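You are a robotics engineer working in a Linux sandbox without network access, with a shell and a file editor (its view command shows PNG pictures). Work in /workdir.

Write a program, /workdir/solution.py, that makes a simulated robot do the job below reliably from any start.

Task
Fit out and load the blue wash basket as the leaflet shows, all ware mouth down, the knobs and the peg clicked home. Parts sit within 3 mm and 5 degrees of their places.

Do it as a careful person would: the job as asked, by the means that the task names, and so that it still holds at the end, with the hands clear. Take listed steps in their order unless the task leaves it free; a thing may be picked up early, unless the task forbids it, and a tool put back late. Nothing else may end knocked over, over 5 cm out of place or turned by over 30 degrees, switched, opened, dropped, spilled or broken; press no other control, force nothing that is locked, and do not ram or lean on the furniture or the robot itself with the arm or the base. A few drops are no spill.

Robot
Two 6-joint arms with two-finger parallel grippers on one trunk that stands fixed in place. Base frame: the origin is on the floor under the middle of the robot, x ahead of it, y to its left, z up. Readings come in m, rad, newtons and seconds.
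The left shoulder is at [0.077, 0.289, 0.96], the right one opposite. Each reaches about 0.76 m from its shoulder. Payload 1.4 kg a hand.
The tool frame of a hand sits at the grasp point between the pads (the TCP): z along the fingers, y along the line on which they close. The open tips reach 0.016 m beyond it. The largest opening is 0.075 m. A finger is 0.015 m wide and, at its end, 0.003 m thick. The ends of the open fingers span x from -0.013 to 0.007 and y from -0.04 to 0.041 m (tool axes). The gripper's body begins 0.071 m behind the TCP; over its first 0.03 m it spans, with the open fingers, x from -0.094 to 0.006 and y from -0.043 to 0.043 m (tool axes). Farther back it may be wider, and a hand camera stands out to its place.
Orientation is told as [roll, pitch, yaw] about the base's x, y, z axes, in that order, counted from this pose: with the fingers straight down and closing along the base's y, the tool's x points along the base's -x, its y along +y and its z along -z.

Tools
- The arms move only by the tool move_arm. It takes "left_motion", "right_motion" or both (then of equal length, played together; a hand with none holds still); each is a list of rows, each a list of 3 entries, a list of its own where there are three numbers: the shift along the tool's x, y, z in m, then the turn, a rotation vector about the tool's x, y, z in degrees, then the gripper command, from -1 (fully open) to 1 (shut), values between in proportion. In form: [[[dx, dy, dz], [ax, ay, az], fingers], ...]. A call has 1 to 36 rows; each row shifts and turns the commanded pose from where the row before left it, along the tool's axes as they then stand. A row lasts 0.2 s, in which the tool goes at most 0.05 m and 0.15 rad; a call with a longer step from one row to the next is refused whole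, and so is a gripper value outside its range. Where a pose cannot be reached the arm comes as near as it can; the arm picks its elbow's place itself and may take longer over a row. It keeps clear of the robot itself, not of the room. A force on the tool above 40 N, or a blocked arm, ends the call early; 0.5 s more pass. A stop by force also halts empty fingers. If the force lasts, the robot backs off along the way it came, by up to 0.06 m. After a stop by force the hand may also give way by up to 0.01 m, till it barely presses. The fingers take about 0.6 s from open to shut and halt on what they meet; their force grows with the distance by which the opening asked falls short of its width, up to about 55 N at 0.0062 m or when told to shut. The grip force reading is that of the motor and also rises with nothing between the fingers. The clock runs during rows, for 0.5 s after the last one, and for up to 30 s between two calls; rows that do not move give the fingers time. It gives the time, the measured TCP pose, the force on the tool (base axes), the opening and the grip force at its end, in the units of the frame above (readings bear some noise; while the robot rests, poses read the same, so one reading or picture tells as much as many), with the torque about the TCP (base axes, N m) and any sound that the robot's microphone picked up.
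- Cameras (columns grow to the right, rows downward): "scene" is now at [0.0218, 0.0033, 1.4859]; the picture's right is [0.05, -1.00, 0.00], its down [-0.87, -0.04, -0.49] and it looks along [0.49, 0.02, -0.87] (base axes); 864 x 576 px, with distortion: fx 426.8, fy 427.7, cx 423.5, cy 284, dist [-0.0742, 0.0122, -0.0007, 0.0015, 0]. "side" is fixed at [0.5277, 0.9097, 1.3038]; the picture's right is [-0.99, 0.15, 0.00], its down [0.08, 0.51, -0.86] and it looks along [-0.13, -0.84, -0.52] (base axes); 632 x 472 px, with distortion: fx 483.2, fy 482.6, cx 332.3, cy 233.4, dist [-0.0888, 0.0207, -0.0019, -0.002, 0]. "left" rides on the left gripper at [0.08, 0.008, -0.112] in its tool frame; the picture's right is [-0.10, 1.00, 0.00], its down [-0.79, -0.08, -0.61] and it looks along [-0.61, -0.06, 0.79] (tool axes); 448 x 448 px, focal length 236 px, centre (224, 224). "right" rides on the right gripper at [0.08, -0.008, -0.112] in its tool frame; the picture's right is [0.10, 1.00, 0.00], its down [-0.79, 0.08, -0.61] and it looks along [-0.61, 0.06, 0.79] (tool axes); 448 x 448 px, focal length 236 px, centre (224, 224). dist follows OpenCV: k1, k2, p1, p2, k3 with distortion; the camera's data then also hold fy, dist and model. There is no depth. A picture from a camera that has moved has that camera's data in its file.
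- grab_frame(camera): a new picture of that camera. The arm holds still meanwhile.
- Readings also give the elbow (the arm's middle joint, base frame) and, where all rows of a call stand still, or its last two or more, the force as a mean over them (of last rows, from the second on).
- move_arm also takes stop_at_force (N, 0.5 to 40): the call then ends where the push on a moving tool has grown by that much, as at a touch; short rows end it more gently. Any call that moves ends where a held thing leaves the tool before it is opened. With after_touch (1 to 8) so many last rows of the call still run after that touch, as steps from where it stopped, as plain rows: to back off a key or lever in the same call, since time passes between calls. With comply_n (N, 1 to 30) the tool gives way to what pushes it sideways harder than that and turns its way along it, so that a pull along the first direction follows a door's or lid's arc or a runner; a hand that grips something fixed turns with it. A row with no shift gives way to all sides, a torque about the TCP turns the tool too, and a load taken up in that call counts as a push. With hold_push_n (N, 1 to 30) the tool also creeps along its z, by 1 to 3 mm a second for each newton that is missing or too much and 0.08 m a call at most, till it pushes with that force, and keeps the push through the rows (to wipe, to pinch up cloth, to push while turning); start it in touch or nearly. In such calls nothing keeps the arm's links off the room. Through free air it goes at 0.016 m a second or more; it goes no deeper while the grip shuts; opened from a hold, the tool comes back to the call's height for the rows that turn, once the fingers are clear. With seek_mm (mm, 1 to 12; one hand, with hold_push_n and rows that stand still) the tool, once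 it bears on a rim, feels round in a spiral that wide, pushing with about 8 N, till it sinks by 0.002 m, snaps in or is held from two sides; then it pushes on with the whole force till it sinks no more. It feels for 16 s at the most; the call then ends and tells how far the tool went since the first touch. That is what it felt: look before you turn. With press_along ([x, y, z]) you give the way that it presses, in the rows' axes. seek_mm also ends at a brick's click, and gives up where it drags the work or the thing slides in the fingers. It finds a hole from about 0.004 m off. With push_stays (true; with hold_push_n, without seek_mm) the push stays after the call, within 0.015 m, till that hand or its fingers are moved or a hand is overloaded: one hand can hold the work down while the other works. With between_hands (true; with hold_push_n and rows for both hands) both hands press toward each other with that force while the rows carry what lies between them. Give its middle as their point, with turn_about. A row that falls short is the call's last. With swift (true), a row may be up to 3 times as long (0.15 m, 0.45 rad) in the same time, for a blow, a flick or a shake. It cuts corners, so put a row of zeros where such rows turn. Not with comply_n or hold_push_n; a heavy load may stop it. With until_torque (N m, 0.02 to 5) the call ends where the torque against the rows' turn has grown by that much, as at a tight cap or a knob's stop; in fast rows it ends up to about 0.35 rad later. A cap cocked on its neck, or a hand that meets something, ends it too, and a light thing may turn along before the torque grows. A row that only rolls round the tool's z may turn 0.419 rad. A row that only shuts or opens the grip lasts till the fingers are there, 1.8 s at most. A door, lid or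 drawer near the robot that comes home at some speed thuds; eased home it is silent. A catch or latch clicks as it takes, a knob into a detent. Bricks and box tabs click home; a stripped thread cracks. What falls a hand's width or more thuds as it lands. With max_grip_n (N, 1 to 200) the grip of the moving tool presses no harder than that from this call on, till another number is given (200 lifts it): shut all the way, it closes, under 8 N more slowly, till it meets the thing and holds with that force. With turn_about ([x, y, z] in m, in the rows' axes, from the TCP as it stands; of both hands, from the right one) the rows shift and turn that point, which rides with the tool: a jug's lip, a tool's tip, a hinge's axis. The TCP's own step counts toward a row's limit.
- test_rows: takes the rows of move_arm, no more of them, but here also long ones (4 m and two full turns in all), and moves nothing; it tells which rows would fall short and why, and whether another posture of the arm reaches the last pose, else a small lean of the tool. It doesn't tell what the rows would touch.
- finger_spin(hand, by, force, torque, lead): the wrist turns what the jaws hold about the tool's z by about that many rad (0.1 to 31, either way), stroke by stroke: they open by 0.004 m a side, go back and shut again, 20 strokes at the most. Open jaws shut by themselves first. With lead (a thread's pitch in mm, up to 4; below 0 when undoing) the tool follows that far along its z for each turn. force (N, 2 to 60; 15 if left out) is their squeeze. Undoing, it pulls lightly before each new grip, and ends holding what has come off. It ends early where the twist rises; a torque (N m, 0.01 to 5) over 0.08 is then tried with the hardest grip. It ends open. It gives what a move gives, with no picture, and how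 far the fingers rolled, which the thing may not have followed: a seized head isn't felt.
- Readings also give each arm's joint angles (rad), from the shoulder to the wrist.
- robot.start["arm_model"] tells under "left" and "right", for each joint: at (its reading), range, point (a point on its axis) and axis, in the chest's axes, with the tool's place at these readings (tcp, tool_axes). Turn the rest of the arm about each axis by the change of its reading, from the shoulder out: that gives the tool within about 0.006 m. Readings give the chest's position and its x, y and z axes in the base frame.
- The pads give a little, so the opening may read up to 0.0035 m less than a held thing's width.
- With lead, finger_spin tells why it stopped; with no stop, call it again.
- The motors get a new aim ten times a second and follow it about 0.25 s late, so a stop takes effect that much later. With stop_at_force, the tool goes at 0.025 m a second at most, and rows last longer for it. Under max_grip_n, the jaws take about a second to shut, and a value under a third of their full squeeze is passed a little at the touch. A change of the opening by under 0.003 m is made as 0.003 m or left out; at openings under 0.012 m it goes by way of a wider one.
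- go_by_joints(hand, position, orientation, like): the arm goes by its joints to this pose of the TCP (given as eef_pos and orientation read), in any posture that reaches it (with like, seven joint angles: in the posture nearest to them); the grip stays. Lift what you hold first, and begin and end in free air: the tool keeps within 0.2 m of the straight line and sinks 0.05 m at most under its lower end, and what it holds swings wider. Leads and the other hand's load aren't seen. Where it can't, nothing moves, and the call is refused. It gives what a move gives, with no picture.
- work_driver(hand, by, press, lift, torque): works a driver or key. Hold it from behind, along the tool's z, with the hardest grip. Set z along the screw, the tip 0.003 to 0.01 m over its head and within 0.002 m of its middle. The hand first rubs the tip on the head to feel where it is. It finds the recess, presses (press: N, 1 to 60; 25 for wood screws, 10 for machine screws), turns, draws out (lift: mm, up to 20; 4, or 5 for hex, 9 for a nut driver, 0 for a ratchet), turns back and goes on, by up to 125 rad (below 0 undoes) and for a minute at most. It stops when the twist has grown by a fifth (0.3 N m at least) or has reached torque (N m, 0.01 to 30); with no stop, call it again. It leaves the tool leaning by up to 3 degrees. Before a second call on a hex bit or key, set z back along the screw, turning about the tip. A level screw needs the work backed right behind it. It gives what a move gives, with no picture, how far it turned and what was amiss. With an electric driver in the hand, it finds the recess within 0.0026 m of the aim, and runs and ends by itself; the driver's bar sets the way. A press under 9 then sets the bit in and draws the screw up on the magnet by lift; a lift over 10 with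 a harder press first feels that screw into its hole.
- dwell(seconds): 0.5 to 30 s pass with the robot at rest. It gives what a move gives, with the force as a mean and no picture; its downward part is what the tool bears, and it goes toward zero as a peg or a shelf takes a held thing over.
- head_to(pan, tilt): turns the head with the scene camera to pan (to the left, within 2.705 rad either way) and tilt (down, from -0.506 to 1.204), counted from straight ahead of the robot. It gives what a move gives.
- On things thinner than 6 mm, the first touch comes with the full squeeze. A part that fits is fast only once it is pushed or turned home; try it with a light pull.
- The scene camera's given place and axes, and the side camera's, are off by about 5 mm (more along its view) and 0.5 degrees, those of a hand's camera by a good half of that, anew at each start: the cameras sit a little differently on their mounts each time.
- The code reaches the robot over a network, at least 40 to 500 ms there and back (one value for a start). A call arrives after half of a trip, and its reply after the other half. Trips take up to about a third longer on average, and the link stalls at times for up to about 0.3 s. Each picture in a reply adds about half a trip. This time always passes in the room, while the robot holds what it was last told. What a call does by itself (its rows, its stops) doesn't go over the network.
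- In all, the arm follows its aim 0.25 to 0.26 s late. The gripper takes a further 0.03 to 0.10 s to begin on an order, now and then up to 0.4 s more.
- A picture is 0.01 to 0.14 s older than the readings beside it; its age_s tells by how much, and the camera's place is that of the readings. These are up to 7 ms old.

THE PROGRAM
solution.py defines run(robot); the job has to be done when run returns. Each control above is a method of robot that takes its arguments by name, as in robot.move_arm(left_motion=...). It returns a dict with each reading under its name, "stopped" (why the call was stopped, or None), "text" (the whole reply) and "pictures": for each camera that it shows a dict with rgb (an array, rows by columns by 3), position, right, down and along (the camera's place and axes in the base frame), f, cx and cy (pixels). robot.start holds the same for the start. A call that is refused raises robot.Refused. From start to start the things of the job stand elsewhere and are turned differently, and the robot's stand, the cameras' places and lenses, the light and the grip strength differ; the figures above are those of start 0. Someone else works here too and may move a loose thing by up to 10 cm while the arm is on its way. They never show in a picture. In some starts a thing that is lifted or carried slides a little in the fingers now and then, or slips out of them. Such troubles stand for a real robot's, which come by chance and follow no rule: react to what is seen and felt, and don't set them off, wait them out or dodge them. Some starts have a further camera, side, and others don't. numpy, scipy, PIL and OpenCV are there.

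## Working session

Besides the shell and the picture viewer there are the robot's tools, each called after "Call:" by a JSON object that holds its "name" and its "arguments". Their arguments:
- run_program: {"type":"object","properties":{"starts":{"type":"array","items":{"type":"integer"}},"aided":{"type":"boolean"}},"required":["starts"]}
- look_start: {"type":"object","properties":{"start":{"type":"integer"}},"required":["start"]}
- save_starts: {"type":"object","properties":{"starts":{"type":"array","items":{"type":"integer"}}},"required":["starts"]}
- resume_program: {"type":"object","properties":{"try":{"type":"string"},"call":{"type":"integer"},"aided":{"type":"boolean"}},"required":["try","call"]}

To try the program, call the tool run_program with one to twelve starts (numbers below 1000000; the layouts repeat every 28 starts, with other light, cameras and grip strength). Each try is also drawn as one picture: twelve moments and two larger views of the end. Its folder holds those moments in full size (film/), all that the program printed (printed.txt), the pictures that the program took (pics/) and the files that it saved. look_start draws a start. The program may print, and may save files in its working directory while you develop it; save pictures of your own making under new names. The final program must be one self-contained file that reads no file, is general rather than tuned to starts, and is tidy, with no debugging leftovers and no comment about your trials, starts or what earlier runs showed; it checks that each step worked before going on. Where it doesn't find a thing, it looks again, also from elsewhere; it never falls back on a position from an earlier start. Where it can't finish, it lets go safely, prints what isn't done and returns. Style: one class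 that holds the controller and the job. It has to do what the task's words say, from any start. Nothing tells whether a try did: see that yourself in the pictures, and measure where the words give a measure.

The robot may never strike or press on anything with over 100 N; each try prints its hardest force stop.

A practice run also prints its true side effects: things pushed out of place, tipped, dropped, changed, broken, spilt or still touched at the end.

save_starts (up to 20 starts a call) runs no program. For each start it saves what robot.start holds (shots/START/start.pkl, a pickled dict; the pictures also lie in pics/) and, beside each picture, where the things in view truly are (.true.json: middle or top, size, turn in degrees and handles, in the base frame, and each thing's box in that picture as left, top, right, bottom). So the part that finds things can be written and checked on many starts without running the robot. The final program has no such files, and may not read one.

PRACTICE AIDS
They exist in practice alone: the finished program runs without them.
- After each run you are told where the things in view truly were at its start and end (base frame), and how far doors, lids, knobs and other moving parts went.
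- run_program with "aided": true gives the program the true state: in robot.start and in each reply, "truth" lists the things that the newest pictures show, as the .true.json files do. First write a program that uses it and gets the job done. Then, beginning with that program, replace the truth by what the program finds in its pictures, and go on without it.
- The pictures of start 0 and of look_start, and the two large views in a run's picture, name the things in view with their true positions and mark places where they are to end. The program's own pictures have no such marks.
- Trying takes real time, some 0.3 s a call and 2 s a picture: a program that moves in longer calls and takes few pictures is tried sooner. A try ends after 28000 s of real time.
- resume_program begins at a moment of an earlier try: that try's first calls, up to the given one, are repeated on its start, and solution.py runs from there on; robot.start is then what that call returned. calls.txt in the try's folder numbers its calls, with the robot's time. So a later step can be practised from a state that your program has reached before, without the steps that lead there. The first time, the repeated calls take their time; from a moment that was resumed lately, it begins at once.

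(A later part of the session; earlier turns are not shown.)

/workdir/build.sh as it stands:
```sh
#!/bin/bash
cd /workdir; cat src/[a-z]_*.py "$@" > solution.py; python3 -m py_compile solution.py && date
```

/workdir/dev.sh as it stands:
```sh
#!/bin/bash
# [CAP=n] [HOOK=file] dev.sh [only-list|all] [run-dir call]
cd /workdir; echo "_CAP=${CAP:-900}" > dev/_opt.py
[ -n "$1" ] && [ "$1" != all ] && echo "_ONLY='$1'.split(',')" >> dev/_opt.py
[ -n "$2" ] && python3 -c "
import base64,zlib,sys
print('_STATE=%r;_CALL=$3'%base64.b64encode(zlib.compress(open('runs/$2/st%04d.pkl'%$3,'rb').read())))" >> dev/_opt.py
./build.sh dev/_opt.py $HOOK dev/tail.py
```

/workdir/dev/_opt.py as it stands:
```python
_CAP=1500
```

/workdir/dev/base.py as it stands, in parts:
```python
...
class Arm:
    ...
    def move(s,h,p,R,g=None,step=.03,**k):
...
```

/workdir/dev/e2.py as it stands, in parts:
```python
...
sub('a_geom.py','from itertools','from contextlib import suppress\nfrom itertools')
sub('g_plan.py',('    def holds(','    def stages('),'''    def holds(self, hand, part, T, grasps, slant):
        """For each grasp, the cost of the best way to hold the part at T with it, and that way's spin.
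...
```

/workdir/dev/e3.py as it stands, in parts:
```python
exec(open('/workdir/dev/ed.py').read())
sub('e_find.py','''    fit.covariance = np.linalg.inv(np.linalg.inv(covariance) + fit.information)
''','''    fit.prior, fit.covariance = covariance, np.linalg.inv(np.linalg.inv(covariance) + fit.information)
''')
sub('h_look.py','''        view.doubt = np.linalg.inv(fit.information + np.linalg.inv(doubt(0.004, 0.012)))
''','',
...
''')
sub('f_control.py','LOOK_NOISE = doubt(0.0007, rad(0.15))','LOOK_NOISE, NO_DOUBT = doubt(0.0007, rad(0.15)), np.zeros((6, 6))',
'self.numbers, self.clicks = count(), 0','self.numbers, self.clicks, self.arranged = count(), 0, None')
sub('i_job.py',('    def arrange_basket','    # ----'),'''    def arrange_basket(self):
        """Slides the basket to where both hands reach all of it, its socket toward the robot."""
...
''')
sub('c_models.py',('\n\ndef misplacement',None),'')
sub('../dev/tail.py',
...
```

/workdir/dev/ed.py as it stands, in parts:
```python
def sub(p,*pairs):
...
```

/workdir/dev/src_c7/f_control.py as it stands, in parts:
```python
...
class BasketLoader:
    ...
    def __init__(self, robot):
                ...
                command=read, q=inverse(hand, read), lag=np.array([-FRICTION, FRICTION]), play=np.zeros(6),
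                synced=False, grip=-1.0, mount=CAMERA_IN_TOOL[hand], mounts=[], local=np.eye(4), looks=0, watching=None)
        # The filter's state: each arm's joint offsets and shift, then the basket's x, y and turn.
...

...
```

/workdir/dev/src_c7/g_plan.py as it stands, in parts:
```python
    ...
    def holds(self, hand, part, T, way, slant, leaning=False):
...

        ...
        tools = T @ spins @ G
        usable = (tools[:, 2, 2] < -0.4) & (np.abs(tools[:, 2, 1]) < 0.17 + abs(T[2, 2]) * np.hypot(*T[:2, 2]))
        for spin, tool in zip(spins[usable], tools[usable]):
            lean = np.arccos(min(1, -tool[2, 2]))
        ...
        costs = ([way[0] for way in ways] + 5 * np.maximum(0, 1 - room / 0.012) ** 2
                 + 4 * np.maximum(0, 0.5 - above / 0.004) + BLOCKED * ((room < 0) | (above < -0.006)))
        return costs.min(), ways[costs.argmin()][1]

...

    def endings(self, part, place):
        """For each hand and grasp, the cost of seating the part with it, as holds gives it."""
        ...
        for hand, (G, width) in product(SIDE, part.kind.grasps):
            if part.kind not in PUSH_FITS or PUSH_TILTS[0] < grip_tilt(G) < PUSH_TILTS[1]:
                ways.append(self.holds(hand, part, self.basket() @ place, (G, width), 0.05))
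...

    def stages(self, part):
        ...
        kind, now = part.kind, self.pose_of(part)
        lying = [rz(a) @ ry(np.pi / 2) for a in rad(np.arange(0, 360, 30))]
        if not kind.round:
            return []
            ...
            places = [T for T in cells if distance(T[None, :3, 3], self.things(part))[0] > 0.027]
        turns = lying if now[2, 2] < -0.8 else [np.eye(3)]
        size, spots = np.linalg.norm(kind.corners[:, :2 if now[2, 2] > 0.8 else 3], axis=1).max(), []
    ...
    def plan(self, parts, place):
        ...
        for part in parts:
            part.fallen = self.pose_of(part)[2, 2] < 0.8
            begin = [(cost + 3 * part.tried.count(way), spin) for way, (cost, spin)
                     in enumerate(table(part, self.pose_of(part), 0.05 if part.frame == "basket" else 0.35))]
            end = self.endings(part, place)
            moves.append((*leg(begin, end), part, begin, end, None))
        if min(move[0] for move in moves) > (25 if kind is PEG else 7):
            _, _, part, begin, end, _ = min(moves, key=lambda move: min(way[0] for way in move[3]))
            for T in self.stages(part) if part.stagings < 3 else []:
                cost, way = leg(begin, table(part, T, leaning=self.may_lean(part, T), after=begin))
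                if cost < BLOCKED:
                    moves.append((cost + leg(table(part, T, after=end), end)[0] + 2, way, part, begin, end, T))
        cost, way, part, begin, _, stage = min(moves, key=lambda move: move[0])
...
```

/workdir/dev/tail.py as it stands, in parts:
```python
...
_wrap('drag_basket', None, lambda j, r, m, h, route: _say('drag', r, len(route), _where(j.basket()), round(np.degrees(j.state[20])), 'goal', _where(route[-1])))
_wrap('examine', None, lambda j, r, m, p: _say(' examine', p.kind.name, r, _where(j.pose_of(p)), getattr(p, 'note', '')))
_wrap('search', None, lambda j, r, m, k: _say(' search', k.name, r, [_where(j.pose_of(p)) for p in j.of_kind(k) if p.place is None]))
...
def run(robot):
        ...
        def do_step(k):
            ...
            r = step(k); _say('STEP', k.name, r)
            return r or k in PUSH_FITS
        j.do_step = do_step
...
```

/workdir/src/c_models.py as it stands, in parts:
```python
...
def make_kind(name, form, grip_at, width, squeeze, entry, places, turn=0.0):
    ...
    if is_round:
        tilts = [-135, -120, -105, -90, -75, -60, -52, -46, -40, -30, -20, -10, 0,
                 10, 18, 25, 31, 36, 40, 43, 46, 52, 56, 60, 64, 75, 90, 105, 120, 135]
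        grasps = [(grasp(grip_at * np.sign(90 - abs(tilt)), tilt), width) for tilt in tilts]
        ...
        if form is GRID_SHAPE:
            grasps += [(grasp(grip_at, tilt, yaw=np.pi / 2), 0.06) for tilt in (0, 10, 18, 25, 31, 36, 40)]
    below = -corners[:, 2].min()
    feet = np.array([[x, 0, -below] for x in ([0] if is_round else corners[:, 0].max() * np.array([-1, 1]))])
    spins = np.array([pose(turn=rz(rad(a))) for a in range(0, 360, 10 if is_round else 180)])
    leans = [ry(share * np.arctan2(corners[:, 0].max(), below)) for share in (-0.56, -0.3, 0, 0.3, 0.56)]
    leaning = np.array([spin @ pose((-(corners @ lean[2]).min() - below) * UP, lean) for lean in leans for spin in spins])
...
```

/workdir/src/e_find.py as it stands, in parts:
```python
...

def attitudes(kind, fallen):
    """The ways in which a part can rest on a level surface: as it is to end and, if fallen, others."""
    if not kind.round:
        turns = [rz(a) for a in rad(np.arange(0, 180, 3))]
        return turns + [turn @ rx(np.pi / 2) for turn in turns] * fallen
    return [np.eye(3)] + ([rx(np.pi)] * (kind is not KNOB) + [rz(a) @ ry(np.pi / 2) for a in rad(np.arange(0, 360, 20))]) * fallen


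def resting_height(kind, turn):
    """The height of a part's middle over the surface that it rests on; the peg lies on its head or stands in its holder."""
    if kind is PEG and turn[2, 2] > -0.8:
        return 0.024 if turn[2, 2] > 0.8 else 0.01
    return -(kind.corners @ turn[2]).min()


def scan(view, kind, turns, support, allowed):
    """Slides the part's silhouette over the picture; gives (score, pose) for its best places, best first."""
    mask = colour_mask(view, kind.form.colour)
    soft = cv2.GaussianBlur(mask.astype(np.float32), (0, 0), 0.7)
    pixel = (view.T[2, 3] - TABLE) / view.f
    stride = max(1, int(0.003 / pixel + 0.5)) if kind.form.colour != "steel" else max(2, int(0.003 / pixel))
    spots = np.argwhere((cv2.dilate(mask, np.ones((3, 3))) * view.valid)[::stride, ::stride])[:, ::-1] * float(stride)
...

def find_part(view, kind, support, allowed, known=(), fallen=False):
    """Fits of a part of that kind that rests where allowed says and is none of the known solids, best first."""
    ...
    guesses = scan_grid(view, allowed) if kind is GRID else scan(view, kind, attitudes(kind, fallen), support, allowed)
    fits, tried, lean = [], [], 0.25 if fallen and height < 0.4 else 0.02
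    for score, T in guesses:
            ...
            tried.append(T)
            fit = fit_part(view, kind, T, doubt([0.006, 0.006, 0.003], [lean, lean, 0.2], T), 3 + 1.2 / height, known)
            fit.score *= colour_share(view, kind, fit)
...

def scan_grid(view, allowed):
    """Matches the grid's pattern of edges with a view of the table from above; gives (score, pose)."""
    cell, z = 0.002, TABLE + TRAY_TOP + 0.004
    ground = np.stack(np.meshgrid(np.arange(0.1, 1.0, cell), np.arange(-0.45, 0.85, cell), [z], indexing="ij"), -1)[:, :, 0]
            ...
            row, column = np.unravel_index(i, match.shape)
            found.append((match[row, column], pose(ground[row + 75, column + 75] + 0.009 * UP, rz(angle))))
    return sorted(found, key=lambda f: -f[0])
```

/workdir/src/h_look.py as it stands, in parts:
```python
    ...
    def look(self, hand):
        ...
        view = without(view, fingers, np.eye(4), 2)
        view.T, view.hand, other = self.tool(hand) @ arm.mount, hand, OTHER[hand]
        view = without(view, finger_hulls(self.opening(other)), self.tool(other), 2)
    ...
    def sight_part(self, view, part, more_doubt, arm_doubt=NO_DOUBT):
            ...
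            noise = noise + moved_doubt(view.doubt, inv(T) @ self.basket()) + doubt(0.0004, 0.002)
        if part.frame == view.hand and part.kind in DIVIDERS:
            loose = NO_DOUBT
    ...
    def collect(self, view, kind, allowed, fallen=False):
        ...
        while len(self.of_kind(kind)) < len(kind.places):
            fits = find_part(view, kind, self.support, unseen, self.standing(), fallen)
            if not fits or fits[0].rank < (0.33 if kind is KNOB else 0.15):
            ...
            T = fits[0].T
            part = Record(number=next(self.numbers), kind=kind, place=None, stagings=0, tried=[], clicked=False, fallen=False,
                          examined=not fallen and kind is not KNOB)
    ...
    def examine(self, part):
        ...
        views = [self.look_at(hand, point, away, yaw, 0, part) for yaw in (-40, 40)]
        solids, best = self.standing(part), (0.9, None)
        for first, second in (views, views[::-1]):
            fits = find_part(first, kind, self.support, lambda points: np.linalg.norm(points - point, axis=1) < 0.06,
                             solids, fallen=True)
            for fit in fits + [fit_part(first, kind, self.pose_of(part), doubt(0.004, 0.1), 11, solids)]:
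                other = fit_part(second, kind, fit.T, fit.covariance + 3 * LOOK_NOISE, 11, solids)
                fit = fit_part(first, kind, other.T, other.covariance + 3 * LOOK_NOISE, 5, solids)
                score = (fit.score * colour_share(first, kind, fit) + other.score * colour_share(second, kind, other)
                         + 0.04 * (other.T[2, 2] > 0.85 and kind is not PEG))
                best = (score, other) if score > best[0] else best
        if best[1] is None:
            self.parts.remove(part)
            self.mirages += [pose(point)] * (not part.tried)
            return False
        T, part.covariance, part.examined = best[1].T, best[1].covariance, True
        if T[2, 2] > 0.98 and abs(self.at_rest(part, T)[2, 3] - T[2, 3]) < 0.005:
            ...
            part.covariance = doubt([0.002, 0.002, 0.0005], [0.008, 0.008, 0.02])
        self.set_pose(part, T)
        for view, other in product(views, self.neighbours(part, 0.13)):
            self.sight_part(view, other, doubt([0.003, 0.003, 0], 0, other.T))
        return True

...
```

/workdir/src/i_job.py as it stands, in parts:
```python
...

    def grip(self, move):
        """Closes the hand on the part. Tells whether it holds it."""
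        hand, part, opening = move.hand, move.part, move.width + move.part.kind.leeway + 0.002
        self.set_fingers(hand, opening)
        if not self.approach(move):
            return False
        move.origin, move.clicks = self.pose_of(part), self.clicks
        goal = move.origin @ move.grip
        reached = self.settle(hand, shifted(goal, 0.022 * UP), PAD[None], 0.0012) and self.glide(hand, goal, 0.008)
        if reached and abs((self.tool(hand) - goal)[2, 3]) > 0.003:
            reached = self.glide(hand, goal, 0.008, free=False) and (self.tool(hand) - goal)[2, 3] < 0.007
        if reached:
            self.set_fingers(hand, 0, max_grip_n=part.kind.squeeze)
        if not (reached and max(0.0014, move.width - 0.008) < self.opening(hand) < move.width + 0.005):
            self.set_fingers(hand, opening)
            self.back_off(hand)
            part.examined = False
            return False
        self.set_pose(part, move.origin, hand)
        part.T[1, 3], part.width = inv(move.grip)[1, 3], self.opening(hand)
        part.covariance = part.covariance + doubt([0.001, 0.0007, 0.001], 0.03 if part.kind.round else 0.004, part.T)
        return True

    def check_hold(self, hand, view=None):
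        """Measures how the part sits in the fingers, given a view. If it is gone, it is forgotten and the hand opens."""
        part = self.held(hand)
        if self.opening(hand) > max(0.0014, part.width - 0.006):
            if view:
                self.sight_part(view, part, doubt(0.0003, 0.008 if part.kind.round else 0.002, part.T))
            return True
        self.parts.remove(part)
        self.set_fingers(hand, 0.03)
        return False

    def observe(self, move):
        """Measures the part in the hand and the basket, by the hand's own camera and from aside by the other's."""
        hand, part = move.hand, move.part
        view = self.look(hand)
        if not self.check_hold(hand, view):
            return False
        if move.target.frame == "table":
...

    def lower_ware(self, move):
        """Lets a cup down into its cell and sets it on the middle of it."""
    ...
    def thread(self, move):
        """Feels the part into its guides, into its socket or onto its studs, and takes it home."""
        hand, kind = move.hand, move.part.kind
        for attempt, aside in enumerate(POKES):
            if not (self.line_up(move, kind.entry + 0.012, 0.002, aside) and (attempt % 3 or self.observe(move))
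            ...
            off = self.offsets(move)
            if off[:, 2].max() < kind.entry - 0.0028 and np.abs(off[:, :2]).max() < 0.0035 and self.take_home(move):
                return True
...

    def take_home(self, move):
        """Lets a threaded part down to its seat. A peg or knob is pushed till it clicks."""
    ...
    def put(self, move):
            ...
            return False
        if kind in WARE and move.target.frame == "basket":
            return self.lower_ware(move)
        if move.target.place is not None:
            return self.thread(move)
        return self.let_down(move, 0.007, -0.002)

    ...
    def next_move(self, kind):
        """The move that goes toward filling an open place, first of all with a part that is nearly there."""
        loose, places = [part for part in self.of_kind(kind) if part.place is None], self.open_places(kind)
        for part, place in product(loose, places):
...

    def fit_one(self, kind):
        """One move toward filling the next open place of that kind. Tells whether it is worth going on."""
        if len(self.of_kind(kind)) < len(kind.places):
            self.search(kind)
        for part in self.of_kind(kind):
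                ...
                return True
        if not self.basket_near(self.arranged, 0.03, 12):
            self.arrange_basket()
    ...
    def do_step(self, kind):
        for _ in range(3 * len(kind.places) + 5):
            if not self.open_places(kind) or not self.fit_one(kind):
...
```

View /workdir/v/a.png

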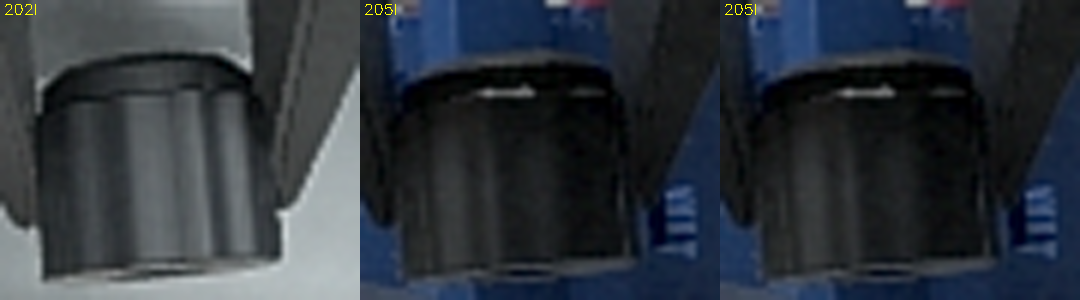

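```bash
cd /workdir && python3 - <<'E'
import sys; sys.path.insert(0,'dev')
from ed import sub
sub('c_models.py',
 "tilts = [-135, -120,", "tilts = [-150, -135, -120,",
 "105, 120, 135]", "105, 120, 135, 150]",
 "for tilt in (0, 10, 18, 25, 31, 36, 40)]\n    below", '''for tilt in (0, 10, 18, 25, 31, 36, 40)]
        else:
            grasps += [(pose([x, 0, 0], rx(np.pi / 2)) @ grasp(height, tilt, yaw=yaw), 0.038) for x in (-0.055, 0.055)
                       for yaw in (0, np.pi) for height, tilt in ((0.0007, -27), (0.0022, -14), (0.0034, 0), (0.0043, 25))]
    below''')
sub('e_find.py',
 ("def attitudes(", "def scan(view"), '''def attitudes(kind, fallen):
    """The ways in which a part can rest on a level surface: as it is to end and, if fallen, others."""
    if not kind.round:
        return [rz(a) @ rx(roll) for a in rad(np.arange(0, 180, 3)) for roll in rad([0, 90, -90][:1 + 2 * fallen])]
    return [np.eye(3)] + ([rx(np.pi)] * (kind is not KNOB) + [rz(a) @ ry(np.pi / 2) for a in rad(np.arange(0, 360, 20))]) * fallen


def any_attitudes(kind, like):
    """The ways in which a part can lie or lean on other things; a divider's length runs about as in the pose like."""
    if not kind.round:
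        return [rz(yaw_of(like) + a) @ rx(roll) for a in rad(np.arange(-12, 13, 4)) for roll in rad(np.arange(0, 360, 30))]
    return attitudes(kind, True) + [rz(a) @ ry(lean) for a in rad(np.arange(0, 360, 40)) for lean in rad([25, 58, 122, 155])
                                    if lean < 2.5 or kind is not KNOB]


def resting_height(kind, turn):
    """The height of a part's middle over the surface that it rests on; an upright peg stands in its holder."""
    return 0.024 if kind is PEG and turn[2, 2] > 0.98 else -(kind.corners @ turn[2]).min()


''',
 ("def find_part(", "    fits, tried, lean"), '''def find_part(view, kind, turns, support, allowed, known, fallen):
    """Fits of a part of that kind that rests where allowed says and is none of the known solids, best first."""
    colour, height = kind.form.colour, view.T[2, 3] - TABLE
    for form, T in known:
        if form.colour == colour or colour not in HUES and form.colour in ("grey", "dark", "steel"):
            view = without(view, form.hulls, T)
    guesses = scan_grid(view, support, allowed) if kind is GRID else scan(view, kind, turns, support, allowed)
''',
 "doubt([0.006, 0.006, 0.003], [lean, lean, 0.2], T)", "doubt([0.006, 0.006, 0.003 + lean / 60], [lean, lean, 0.2], T)",
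 "def scan_grid(view, allowed):", "def scan_grid(view, support, allowed):",
 "cell, z = 0.002, TABLE + TRAY_TOP + 0.004", "cell, z = 0.002, support(view.T[:3, 3]) + 0.007",
 "+ 0.009 * UP, rz(angle))", "- GRID_FACE * UP, rz(angle))",
 "def scan_grid(view, support, allowed):", "def scan_grid(view, z, allowed):",
 "cell, z = 0.002, support(view.T[:3, 3]) + 0.007\n    ground", "cell = 0.002\n    ground",
 "def find_part(view, kind, turns, support, allowed, known, fallen):\n    \"\"\"Fits of a part of that kind that rests where allowed says and is none of the known solids, best first.\"\"\"",
 "def find_part(view, kind, turns, support, lift, allowed, known, fallen):\n    \"\"\"Fits of a part that lies where allowed says, so high over its support, and is none of the known solids; best first.\"\"\"",
 "    guesses = scan_grid(view, support, allowed) if kind is GRID else scan(view, kind, turns, support, allowed)\n",
 "    guesses = (scan_grid(view, TABLE + TRAY_TOP + lift + 0.005, allowed) if kind is GRID\n               else scan(view, kind, turns, lambda point: support(point) + lift, allowed))\n")
sub('f_control.py', "synced=False, grip=-1.0,", "synced=False, grip=-1.0,")
sub('g_plan.py',
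 "        usable = (tools[:, 2, 2] < -0.4) & (np.abs(tools[:, 2, 1]) < 0.17 + abs(T[2, 2]) * np.hypot(*T[:2, 2]))\n",
 "        roll = 0.17 + abs(T[2, 2]) * np.hypot(*T[:2, 2]) if kind.round else 0.8\n        usable = (tools[:, 2, 2] < -0.4) & (np.abs(tools[:, 2, 1]) < roll)\n",
 "+ 4 * np.maximum(0, 0.5 - above / 0.004) + BLOCKED * ((room < 0) | (above < -0.006)))",
 "+ 4 * np.maximum(0, 0.5 - above / 0.004) + 20 * (room < 0) + BLOCKED * ((room < -0.003) | (above < -0.006)))",
 "            if part.kind not in PUSH_FITS or PUSH", '''            if part.kind in DIVIDERS and width > 0.01:
                ways.append((10 + grip_tilt(pose(turn=rx(-np.pi / 2)) @ G) / 10, None))
            elif part.kind not in PUSH_FITS or PUSH''',
 "    def endings(self", '''    def meeting(self, move):
        """Where a divider that is held by its edges can be passed on, and the other hand's grasp of its faces; or None."""
        hand, other, part, choices = move.hand, OTHER[move.hand], move.part, []
        grasps = [(self.holds(other, part, self.pose_of(move.target), (G, width), 0.05)[0], spin @ G)
                  for G, width in part.kind.grasps if width < 0.01 for spin in part.kind.spins]
        for x, y, yaw, roll in product((0.36, 0.42, 0.48), (-0.05, 0.05), rad(np.arange(0, 360, 20)), rad([-50, -40, 40, 50])):
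            T = pose([x, y, 0.92], rz(yaw) @ rx(roll))
            cost = self.posture_cost(hand, T @ inv(part.T))
            if cost < 5 and (T @ inv(part.T))[2, 2] < -0.5:
                choices += [(cost + 0.5 * later + sum(self.posture_cost(other, T @ G @ pose(-back * UP)) for back in (0, 0.11)) / 2, T, G)
                            for later, G in grasps if later < BLOCKED]
        solids, best = self.obstacles(part), (np.inf, None)
        for cost, T, G in sorted(choices, key=lambda choice: choice[0])[:300]:
            if cost < best[0]:
                giver, taker = self.spheres(hand, [T @ inv(part.T)], 0.05), self.spheres(other, [T @ G], 0.03)
                fingers, bodies = (sphere_gaps(taker[:, start:], giver[0, start:])[0] for start in (0, FINGER_SPHERES))
                cost += 100 * max(0, 0.035 - fingers) + 100 * max(0, 0.07 - bodies)
                if cost < best[0] and fingers > 0.01 and min(gaps(giver, solids), gaps(taker, solids))[0] > 0.02:
                    best = (cost, (T, G))
        return best[1]

    def endings(self''',
 "        lying = [rz(a) @ ry(np.pi / 2) for a in rad(np.arange(0, 360, 30))]\n",
 "        lying = [rz(a) @ ry(lean) for a in rad(np.arange(0, 360, 30)) for lean in rad([90, 118] if now[2, 2] < -0.5 else [90])]\n",
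 "turns = lying if now[2, 2] < -0.8 else [np.eye(3)]", "turns = lying if now[2, 2] < -0.5 else [np.eye(3)]",
 "            part.fallen = self.pose_of(part)[2, 2] < 0.8\n", "            upright = self.pose_of(part)[2, 2]\n            part.fallen, askew = upright < 0.8, upright < 0.975 and kind in (*WARE, KNOB)\n",
 "            moves.append((*leg(begin, end), part, begin, end, None))\n", "            cost, way = leg(begin, end)\n            moves.append((cost + 25 * askew, way, part, begin, end, None))\n",
 "if part.stagings < 3 else []", "if part.stagings < 5 else []",
 "                    moves.append((cost + leg(table(part, T, after=end), end)[0] + 2, way, part, begin, end, T))",
 "                    onward = 20 if self.pose_of(part)[2, 2] < -0.5 else leg(table(part, T, after=end), end)[0]\n                    moves.append((cost + onward + 2, way, part, begin, end, T))")
sub('h_look.py',
 "view.T, view.hand, other = self.tool(hand) @ arm.mount, hand, OTHER[hand]", "view.T, view.hand, view.doubt, other = self.tool(hand) @ arm.mount, hand, NO_DOUBT, OTHER[hand]",
 "if part.frame == view.hand and part.kind in DIVIDERS:", "if part.frame == view.hand and part.width < 0.01:",
 "find_part(view, kind, self.support, unseen, self.standing(), fallen)", "find_part(view, kind, attitudes(kind, fallen), self.support, 0, unseen, self.standing(), fallen)",
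 ("        solids, best = self.standing(part), (0.9, None)", "        if best[1] is None:"),
'''        solids, best = self.standing(part), (0.9, None)
        for lift, (first, second) in product((0, 0.013, 0.038, 0.025, 0.055, 0.072), (views, views[::-1])):
            if first is views[0] and (best[0] > 1.6 or lift and distance(point[None], solids)[0] > away / 3):
                break
            fits = find_part(first, kind, any_attitudes(kind, self.pose_of(part)), self.support, lift,
                             lambda points: np.linalg.norm((points - point)[:, :2], axis=1) < 0.06 + lift / 2, solids, True)
            for fit in fits + [fit_part(first, kind, self.pose_of(part), doubt(0.004, 0.1), 11, solids)] * (not lift):
                other = fit_part(second, kind, fit.T, fit.covariance + 3 * LOOK_NOISE, 11, solids)
                fit = fit_part(first, kind, other.T, other.covariance + 3 * LOOK_NOISE, 5, solids)
                gap = distance(apply(other.T, kind.surface), self.obstacles(part)).min()
                score = (sum(f.score * colour_share(view, kind, f) * min(1, f.count / 20) for view, f in ((first, fit), (second, other)))
                         + 0.04 * (other.T[2, 2] > 0.97 and kind is not PEG) - 0.5 * (not -0.007 < gap < 0.013))
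                best = (score, other) if score > best[0] else best
        part.note = '%.2f lift %.0f' % (best[0], lift * 1e3)
''',
 "        self.set_pose(part, T)\n        for view, other in product(views, self.neighbours(part, 0.13)):\n            self.sight_part(view, other, doubt([0.003, 0.003, 0], 0, other.T))\n",
'''        if kind is KNOB and T[2, 2] > 0.9:
            hole = sum(find_ring(view, T @ pose(0.009 * UP), 0.002)[0] for view in views)
            part.note += ' hole %.0f' % hole
            T = T @ pose(turn=rx(np.pi * (hole > 16)))
        self.set_pose(part, T)
        for other in self.neighbours(part, 0.13):
            sighted = [self.sight_part(view, other, doubt([0.003, 0.003, 0], 0, other.T)) for view in views]
            other.examined = any(sighted) or not part.dropped
        part.dropped = False
''',
 "clicked=False, fallen=False,", "clicked=False, fallen=False, dropped=False,")
sub('i_job.py',
 ("    def grip(self, move):", "    def observe("), '''    def grip(self, move):
        """Closes the hand on the part. Tells whether it holds it."""
        hand, part, opening = move.hand, move.part, move.width + move.part.kind.leeway + 0.002
        self.set_fingers(hand, opening)
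        if not self.approach(move):
            return False
        move.origin, move.clicks = self.pose_of(part), self.clicks
        goal = move.origin @ move.grip
        above = shifted(goal, 0.022 * unit(UP - goal[2, 1] * goal[:3, 1]))
        reached = self.settle(hand, above, PAD[None], 0.0012) and self.glide(hand, goal, 0.008)
        if reached and abs((self.tool(hand) - goal)[2, 3]) > 0.003:
            reached = self.glide(hand, goal, 0.008, free=False) and (self.tool(hand) - goal)[2, 3] < 0.007
        if reached and self.close_on(hand, part, move.grip, move.width):
            return True
        self.set_fingers(hand, opening)
        self.glide(hand, above, free=False)
        self.back_off(hand, 0.03)
        part.examined = False
        return False

    def close_on(self, hand, part, G, width):
        """Shuts the fingers. If they halt at about that width, the part is theirs, in the grasp G."""
        self.set_fingers(hand, 0, max_grip_n=part.kind.squeeze)
        if not max(0.0014, width - 0.008) < self.opening(hand) < width + 0.005:
            return False
        self.set_pose(part, self.pose_of(part), hand)
        part.T[1, 3], part.width = inv(G)[1, 3], self.opening(hand)
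        part.covariance = part.covariance + doubt([0.001, 0.0007, 0.001], 0.03 if part.kind.round else 0.004, part.T)
        return True

    def check_hold(self, hand, view=None):
        """Measures how the part sits in the fingers, given a view. If it is gone, it is to be looked for below."""
        part = self.held(hand)
        if self.opening(hand) > max(0.0014, part.width - 0.006):
            if view:
                self.sight_part(view, part, doubt(0.0003, 0.008 if part.kind.round else 0.002, part.T))
            return True
        self.set_pose(part, self.at_rest(part, self.pose_of(part)))
        part.examined, part.dropped = False, True
        self.set_fingers(hand, 0.03)
        return False

''',
 "    def lower_ware(self", '''    def hand_over(self, move):
        """Passes a divider that is held by its edges to the other hand, which takes it by its faces."""
        giver, taker, part, meeting = move.hand, OTHER[move.hand], move.part, self.meeting(move)
        if meeting is None:
            return False
        T, G = meeting
        self.set_fingers(taker, 0.032)
        if not (self.travel(giver, T @ inv(part.T)) and self.check_hold(giver, self.look(giver))
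                and self.travel(taker, self.pose_of(part) @ G @ pose(-0.11 * UP))):
            return False
        for back in (0.06, 0.03):
            reached = self.glide(taker, self.pose_of(part) @ G @ pose(-back * UP))
            self.sight_part(self.look(taker), part, NO_DOUBT, doubt(0.004, 0.02))
        taken = reached and self.glide(taker, self.pose_of(part) @ G, 0.008) and self.close_on(taker, part, G, 0.003)
        if taken:
            move.hand, move.grip, move.width = taker, G, 0.003
            part.covariance = doubt([0.003, 0.0003, 0.003], [0.005, 0.04, 0.005], part.T)
        idle = OTHER[move.hand]
        self.set_fingers(idle, 0.056)
        self.glide(idle, self.tool(idle) @ pose(-0.07 * UP), free=False)
        self.park(idle)
        return self.check_hold(move.hand) and taken

    def lower_ware(self''',
 "        hand, kind = move.hand, move.part.kind\n        for attempt, aside in enumerate(POKES):", "        hand, kind, jams = move.hand, move.part.kind, 0\n        for attempt, aside in enumerate(POKES):",
 ("            if off[:, 2].max() < kind.entry - 0.0028", "    def take_home"), '''            if off[:, 2].max() < kind.entry - 0.0028 and np.abs(off[:, :2]).max() < 0.0035:
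                if self.take_home(move):
                    return True
                jams += kind in PUSH_FITS
            self.glide(hand, self.goal(move, kind.entry + 0.013, aside), free=False)
            if jams == 2:
                break
        return False

''',
 ("        hand, kind = move.hand, move.part.kind\n        self.back_off(hand)", "        if kind in WARE and move.target.frame"), '''        kind, seating = move.part.kind, move.target.place is not None
        self.back_off(move.hand)
        if not (self.check_hold(move.hand, self.look(move.hand))
                and (not seating or kind is not PEG or self.swing_peg(move))
                and (not seating or kind not in DIVIDERS or move.width < 0.01 or self.hand_over(move))
                and self.carry(move, 0.016 + (kind.entry if move.target.frame == "basket" else 0.008))):
            return False
''',
 "        if move.target.place is not None:\n            return self.thread(move)\n        return self.let_down(move, 0.007, -0.002)", "        return self.thread(move) if seating else self.let_down(move, 0.007, -0.002)",
 ("        if len(self.of_kind(kind)) < len(kind.places):\n            self.search(kind)", "        if not self.basket_near(self.arranged"), '''        self.take_stock(kind)
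''',
 "    def fit_one(self", '''    def take_stock(self, kind):
        """Settles how each part lies that is in doubt, and looks for those of that kind that are missed."""
        for _ in range(4):
            for part in sorted(self.parts, key=lambda part: not part.dropped):
                if not part.examined:
                    self.examine(part)
            if len(self.of_kind(kind)) == len(kind.places):
                break
            self.search(kind)

    def fit_one(self''',
 "loose, places = [part for part in self.of_kind(kind) if part.place is None], self.open_places(kind)",
 "loose, places = [part for part in self.of_kind(kind) if part.place is None and part.examined], self.open_places(kind)",
 "range(3 * len(kind.places) + 5)", "range(3 * len(kind.places) + 8)")
E
cat >> dev/tail.py <<'E'
# drop injection: _INJECT = {kind prefix: (first row, last row)}, each part at most once
if '_INJECT' in _G:
    _DROP = {}; _RNG = [None]
    def _arm_drop(j, r, m, mv):
        span = _INJECT.get(mv.part.kind.name[:2])
        if _RNG[0] is None: _RNG[0] = np.random.default_rng(int(abs(j.state[18]) * 1e6))
        _DROP.clear()
        if r and span and len(mv.part.tried) == 1 and not getattr(mv.part, 'injected', False) and _RNG[0].random() < span[2] and _INJECT.get('n', 99) > 0:
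            mv.part.injected = True; _INJECT['n'] = _INJECT.get('n', 99) - 1
            _DROP.update(hand=mv.hand, width=j.opening(mv.hand), rows=int(_RNG[0].integers(4, 8) if _RNG[0].random() < .45 else _RNG[0].integers(span[0], span[1])))
    _wrap('grip', None, _arm_drop)
    def _move_arm(s, **kw):
        plain = _Robot.__getattr__(s, 'move_arm'); key = _DROP.get('hand', '') + '_motion'
        if key not in kw: return plain(**kw)
        rows, k = kw[key], _DROP['rows']; _DROP['rows'] -= len(rows)
        if k >= len(rows): return plain(**kw)
        g = 1 - 2 * (_DROP['width'] + 0.007) / FULL_OPENING; still = [[0, 0, 0], [0, 0, 0]]; _DROP.clear(); _say('  INJECT row', k, 'of', len(rows))
        rows = rows[:k] + [[*r[:2], g] for r in (rows[k:] + [still] * 3)[:3]]
        plain(**{key: rows[-36:]}); r = plain(**{key: [still + [1.0]] * 3}); r['stopped'] = 'injected: the held thing left the tool'
        return r
    _Robot.move_arm = _move_arm
_wrap('meeting', None, lambda j, r, m, mv: _say(' meeting', r and (_where(r[0]), round(np.degrees(yaw_of(r[0]))), round(grip_tilt(r[1])), (r[1][:3, 3] * 1e3).round())))
_wrap('hand_over', None, lambda j, r, m, mv: _say(' hand_over', r, 'open %.1f' % (1e3 * j.opening(mv.hand))))
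E
python3 - <<'E'
s=open('/workdir/dev/tail.py').read()
s=s.replace("return r or k in PUSH_FITS","return True if '_INJECT' in _G else r or k in PUSH_FITS")
s=s.replace("_wrap('examine', None, lambda j, r, m, p: _say(' examine', p.kind.name, r, _where(j.pose_of(p)), getattr(p, 'note', '')))",
"_wrap('examine', lambda j, p: time.process_time(), lambda j, r, m, p: _say(' examine', p.kind.name, r, _where(j.pose_of(p)), '' if p.kind.round else 'x%s' % np.round(j.pose_of(p)[:3, 0] * 100).astype(int), getattr(p, 'note', ''), 't%.0f' % (time.process_time() - m)))")
open('/workdir/dev/tail.py','w').write(s)
E
export OMP_NUM_THREADS=1; python3 - <<'E'
import sys,time; sys.path.insert(0,'/workdir/dev')
from st import *
def show(j,r): print(None if r is None else (r.hand, round(float(np.nan_to_num(grip_tilt(r.grip),nan=999))), r.width, round(r.cost,1), j.pose_of(r.target)[:3,3], j.pose_of(r.target)[:3,2]))
for run,c in (('025_start150',48),('025_start146',75)):
    j=load(run,c); t=time.time(); show(j,j.next_move(PEG)); print(time.time()-t)
j=load('025_start140',172); p=[p for p in j.of_kind(LOWER) if p.place is None][0]
for dx,roll,z in ((-0.03,90,.0215),(-0.03,-90,.0215),(-0.06,90,.0095),(-.02,55,.033),(-.02,-55,.033),(-.02,30,.037)):
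    T0=p.T; p.T=pose([T0[0,3]+dx,T0[1,3],TABLE+z],T0[:3,:3]@rx(rad(roll))); t=time.time(); r=j.next_move(LOWER); show(j,r)
    if r and r.width>.01:
        keep=p.T; p.frame=r.hand; p.T=inv(r.grip); m=j.meeting(r); p.frame='table'; 
        if m:
            T,G=m; g=j.spheres(r.hand,[T@r.grip],.05); k=j.spheres(OTHER[r.hand],[T@G],.03)
            print('  ',T[:3,3],T[:3,0],T[:3,2],grip_tilt(G),G[:3,3],[sphere_gaps(k[:,s:],g[0,s:]) for s in (0,FINGER_SPHERES)],np.degrees(j.joints(r.hand,T@r.grip)).round(),np.degrees(j.joints(OTHER[r.hand],T@G)).round(),time.time()-t)
    p.T=T0
E
```

```text
('right', 999, np.float64(0.031), np.float64(41.8), array([0.381, 0.078, 0.757]), array([0.847, 0.531, 0.   ]))
7.029913425445557
('right', -135, 0.02, np.float64(28.7), array([0.415, 0.069, 0.759]), array([ 0.766, -0.438, -0.469]))
6.129056692123413
('left', 999, 0.038, np.float64(12.4), array([0.369, 0.017, 0.766]), array([0., 0., 1.]))
   [0.36 0.05 0.92] [1. 0. 0.] [ 0.    -0.766  0.643] 10.0 [-0.022  0.     0.018] [array([0.036]), array([0.073])] [18. 32. 84. 51. 51. 25.] [ 35.  14. 118.   6.  58.  48.] 0.8853676319122314
('left', 999, 0.038, np.float64(12.4), array([0.369, 0.017, 0.766]), array([0., 0., 1.]))
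   [ 0.36 -0.05  0.92] [-0.94  -0.342  0.   ] [ 0.22  -0.604  0.766] 10.0 [ 0.022 -0.     0.018] [array([0.016]), array([0.066])] [ 57.   4. 133.  -4.  79. -97.] [ 22.  17. 104.  45.  51.   6.] 1.384345531463623
('left', 999, 0.038, np.float64(17.1), array([0.369, 0.017, 0.766]), array([0., 0., 1.]))
   [0.36 0.05 0.92] [0.766 0.643 0.   ] [ 0.413 -0.492  0.766] 31.0 [-0.025  0.     0.016] [array([0.01]), array([0.041])] [ 41.  -2. 143. -10.  96. -94.] [ 34.  19. 106.  21.  52.  13.] 1.2233712673187256
('left', 999, 0.038, np.float64(15.5), array([0.369, 0.017, 0.766]), array([0., 0., 1.]))
None
('left', -10, 0.003, np.float64(3.6), array([0.369, 0.017, 0.766]), array([0., 0., 1.]))
```

```bash
cd /workdir && echo "_INJECT={'lo':(8,40,1),'up':(8,40,1)}" > dev/inj.py && CAP=520 HOOK=dev/inj.py ./dev.sh lo,up && cp solution.py runs/026_solution.py
```

```text
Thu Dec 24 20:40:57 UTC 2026
```

Call:
{"name": "run_program", "arguments": {"starts": [170,171,174,178], "aided": true}}

```text
start 170: the program ran to its end; ended at 1003 s after 521 calls; force stops 0; side effects: wb low1 is still touched; picture: runs/026_start170/film.png
truly, at the start (base frame, m): wash basket middle [0.504, 0.142, 0.789], turned 177.0 degrees; lower divider middle [0.416, 0.485, 0.767], turned -91.0 degrees; upper divider middle [0.484, 0.484, 0.767], turned -91.0 degrees; lower divider middle [0.45, 0.484, 0.767], turned -91.0 degrees; upper divider middle [0.518, 0.483, 0.767], turned -91.0 degrees; sauce pot middle [0.568, -0.16, 0.779], turned -90.0 degrees; sauce pot middle [0.485, -0.077, 0.779], turned -90.0 degrees; sauce pot middle [0.651, -0.243, 0.779], turned -90.0 degrees; tasting cup middle [0.485, -0.243, 0.781], turned -90.0 degrees; tasting cup middle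 [0.651, -0.077, 0.781], turned -90.0 degrees; tasting cup middle [0.485, -0.16, 0.781], turned -90.0 degrees; milk pot middle [0.568, -0.243, 0.779], turned -90.0 degrees; milk pot middle [0.568, -0.077, 0.779], turned -90.0 degrees; milk pot middle [0.651, -0.16, 0.779], turned -90.0 degrees; hold-down grid middle [0.631, 0.481, 0.761], turned -91.0 degrees; lock knob middle [0.407, -0.021, 0.75], turned -8.0 degrees
truly, at the end (base frame, m): wash basket middle [0.424, 0.133, 0.789], turned -92.0 degrees; lower divider middle [0.443, 0.132, 0.75], turned 88.0 degrees; upper divider middle [0.484, 0.486, 0.767], turned -91.0 degrees; lower divider middle [0.487, 0.108, 0.772], turned 106.0 degrees; upper divider middle [0.518, 0.483, 0.767], turned -91.0 degrees; sauce pot middle [0.568, -0.16, 0.779], turned -90.0 degrees; sauce pot middle [0.485, -0.077, 0.779], turned -90.0 degrees; sauce pot middle [0.651, -0.243, 0.779], turned -90.0 degrees; tasting cup middle [0.485, -0.243, 0.781], turned -90.0 degrees; tasting cup middle [0.651, -0.077, 0.781], turned -90.0 degrees; tasting cup middle [0.485, -0.16, 0.781], turned -90.0 degrees; milk pot middle [0.568, -0.243, 0.779], turned -90.0 degrees; milk pot middle [0.568, -0.077, 0.779], turned -90.0 degrees; milk pot middle [0.651, -0.16, 0.779], turned -90.0 degrees; hold-down grid middle [0.631, 0.481, 0.761], turned -91.0 degrees; lock knob middle [0.407, -0.021, 0.75], turned -8.0 degrees
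cpu 211 calls 521

start 171: the program ran to its end; ended at 945 s after 352 calls; force stops 0; side effects: wb basket on the floor; picture: runs/026_start171/film.png
truly, at the start (base frame, m): wash basket middle [0.504, 0.067, 0.789], turned 4.0 degrees; lower divider middle [0.45, 0.345, 0.767], turned -90.0 degrees; upper divider middle [0.518, 0.345, 0.767], turned -90.0 degrees; lower divider middle [0.484, 0.345, 0.767], turned -90.0 degrees; upper divider middle [0.552, 0.345, 0.767], turned -90.0 degrees; sauce pot middle [0.623, -0.247, 0.779], turned -90.0 degrees; sauce pot middle [0.54, -0.165, 0.779], turned -90.0 degrees; sauce pot middle [0.706, -0.33, 0.779], turned -90.0 degrees; tasting cup middle [0.54, -0.331, 0.781], turned -90.0 degrees; tasting cup middle [0.706, -0.164, 0.781], turned -90.0 degrees; tasting cup middle [0.54, -0.248, 0.781], turned -90.0 degrees; milk pot middle [0.623, -0.33, 0.779], turned -90.0 degrees; milk pot middle [0.623, -0.164, 0.779], turned -90.0 degrees; milk pot middle [0.706, -0.247, 0.779], turned -90.0 degrees; hold-down grid middle [0.683, 0.424, 0.761], turned -77.0 degrees; lock knob middle [0.453, -0.137, 0.758], turned -14.0 degrees
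truly, at the end (base frame, m): wash basket middle [0.512, -0.209, 0.05], turned 0.0 degrees; lower divider middle [0.512, 0.18, 0.767], turned 107.0 degrees; upper divider middle [0.491, 0.087, 0.769], turned -172.0 degrees; lower divider middle [0.56, 0.173, 0.742], turned -171.0 degrees; upper divider middle [0.497, 0.055, 0.769], turned -172.0 degrees; sauce pot middle [0.617, -0.29, 0.779], turned -81.0 degrees; sauce pot middle [0.522, -0.221, 0.779], turned -81.0 degrees; sauce pot middle [0.712, -0.359, 0.779], turned -81.0 degrees; tasting cup middle [0.548, -0.385, 0.781], turned -81.0 degrees; tasting cup middle [0.686, -0.195, 0.781], turned -81.0 degrees; tasting cup middle [0.454, -0.247, 0.781], turned -82.0 degrees; milk pot middle [0.63, -0.372, 0.779], turned -81.0 degrees; milk pot middle [0.604, -0.208, 0.779], turned -81.0 degrees; milk pot middle [0.699, -0.277, 0.779], turned -81.0 degrees; hold-down grid middle [0.788, 0.395, 0.753], turned -39.0 degrees; lock knob middle [0.432, -0.207, 0.758], turned -6.0 degrees
Not done: 1 x peg
Not done: 2 x lower divider
Not done: 2 x upper divider
Not done: 3 x sauce pot
Not done: 3 x tasting cup
Not done: 3 x milk pot
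Not done: 1 x grid
Not done: 2 x knob
cpu 270 calls 352

start 174: the program ran to its end; ended at 660 s after 282 calls; force stops 0; side effects: none; picture: runs/026_start174/film.png
truly, at the start (base frame, m): wash basket middle [0.508, 0.126, 0.789], turned -78.0 degrees; lower divider middle [0.413, 0.427, 0.767], turned -88.0 degrees; upper divider middle [0.481, 0.43, 0.767], turned -88.0 degrees; lower divider middle [0.447, 0.428, 0.767], turned -88.0 degrees; upper divider middle [0.515, 0.431, 0.767], turned -88.0 degrees; sauce pot middle [0.568, -0.16, 0.779], turned -90.0 degrees; sauce pot middle [0.485, -0.077, 0.779], turned -90.0 degrees; sauce pot middle [0.651, -0.243, 0.779], turned -90.0 degrees; tasting cup middle [0.485, -0.243, 0.781], turned -90.0 degrees; tasting cup middle [0.651, -0.077, 0.781], turned -90.0 degrees; tasting cup middle [0.485, -0.16, 0.781], turned -90.0 degrees; milk pot middle [0.568, -0.243, 0.779], turned -90.0 degrees; milk pot middle [0.568, -0.077, 0.779], turned -90.0 degrees; milk pot middle [0.651, -0.16, 0.779], turned -90.0 degrees; hold-down grid middle [0.628, 0.435, 0.761], turned -88.0 degrees; lock knob middle [0.393, -0.053, 0.758], turned 31.0 degrees
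truly, at the end (base frame, m): wash basket middle [0.44, 0.099, 0.789], turned -91.0 degrees; lower divider middle [0.483, 0.099, 0.767], turned 89.0 degrees; upper divider middle [0.45, 0.132, 0.767], turned 179.0 degrees; lower divider middle [0.418, 0.099, 0.767], turned 89.0 degrees; upper divider middle [0.45, 0.066, 0.767], turned 179.0 degrees; sauce pot middle [0.568, -0.16, 0.779], turned -90.0 degrees; sauce pot middle [0.485, -0.077, 0.779], turned -90.0 degrees; sauce pot middle [0.651, -0.243, 0.779], turned -90.0 degrees; tasting cup middle [0.485, -0.243, 0.781], turned -90.0 degrees; tasting cup middle [0.651, -0.077, 0.781], turned -90.0 degrees; tasting cup middle [0.485, -0.16, 0.781], turned -90.0 degrees; milk pot middle [0.568, -0.243, 0.779], turned -90.0 degrees; milk pot middle [0.568, -0.077, 0.779], turned -90.0 degrees; milk pot middle [0.651, -0.16, 0.779], turned -90.0 degrees; hold-down grid middle [0.594, 0.426, 0.761], turned -87.0 degrees; lock knob middle [0.393, -0.053, 0.758], turned 31.0 degrees
Not done: 1 x peg
Not done: 3 x sauce pot
Not done: 3 x tasting cup
Not done: 3 x milk pot
Not done: 1 x grid
Not done: 2 x knob
cpu 129 calls 282

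start 178: the program ran to its end; ended at 410 s after 206 calls; force stops 0; side effects: none; picture: runs/026_start178/film.png
truly, at the start (base frame, m): wash basket middle [0.371, 0.125, 0.789], turned -6.0 degrees; lower divider middle [0.309, 0.473, 0.767], turned -95.0 degrees; upper divider middle [0.376, 0.467, 0.767], turned -95.0 degrees; lower divider middle [0.343, 0.47, 0.767], turned -95.0 degrees; upper divider middle [0.41, 0.465, 0.767], turned -95.0 degrees; sauce pot middle [0.468, -0.16, 0.779], turned -90.0 degrees; sauce pot middle [0.385, -0.077, 0.779], turned -90.0 degrees; sauce pot middle [0.551, -0.243, 0.779], turned -90.0 degrees; tasting cup middle [0.385, -0.243, 0.781], turned -90.0 degrees; tasting cup middle [0.551, -0.077, 0.781], turned -90.0 degrees; tasting cup middle [0.385, -0.16, 0.781], turned -90.0 degrees; milk pot middle [0.468, -0.243, 0.779], turned -90.0 degrees; milk pot middle [0.468, -0.077, 0.779], turned -90.0 degrees; milk pot middle [0.551, -0.16, 0.779], turned -90.0 degrees; hold-down grid middle [0.57, 0.519, 0.761], turned -101.0 degrees; lock knob middle [0.279, -0.075, 0.758], turned -17.0 degrees
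truly, at the end (base frame, m): wash basket middle [0.4, 0.103, 0.789], turned -89.0 degrees; lower divider middle [0.443, 0.104, 0.767], turned 91.0 degrees; upper divider middle [0.41, 0.136, 0.767], turned -179.0 degrees; lower divider middle [0.377, 0.103, 0.767], turned 91.0 degrees; upper divider middle [0.41, 0.465, 0.767], turned -95.0 degrees; sauce pot middle [0.468, -0.16, 0.779], turned -90.0 degrees; sauce pot middle [0.385, -0.077, 0.779], turned -90.0 degrees; sauce pot middle [0.551, -0.243, 0.779], turned -90.0 degrees; tasting cup middle [0.385, -0.243, 0.781], turned -90.0 degrees; tasting cup middle [0.551, -0.077, 0.781], turned -90.0 degrees; tasting cup middle [0.385, -0.16, 0.781], turned -90.0 degrees; milk pot middle [0.468, -0.243, 0.779], turned -90.0 degrees; milk pot middle [0.468, -0.077, 0.779], turned -90.0 degrees; milk pot middle [0.551, -0.16, 0.779], turned -90.0 degrees; hold-down grid middle [0.57, 0.519, 0.761], turned -101.0 degrees; lock knob middle [0.279, -0.075, 0.758], turned -17.0 degrees
Not done: 1 x peg
Not done: 2 x upper divider
Not done: 3 x sauce pot
Not done: 3 x tasting cup
Not done: 3 x milk pot
Not done: 1 x grid
Not done: 2 x knob
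cpu 75 calls 206
```

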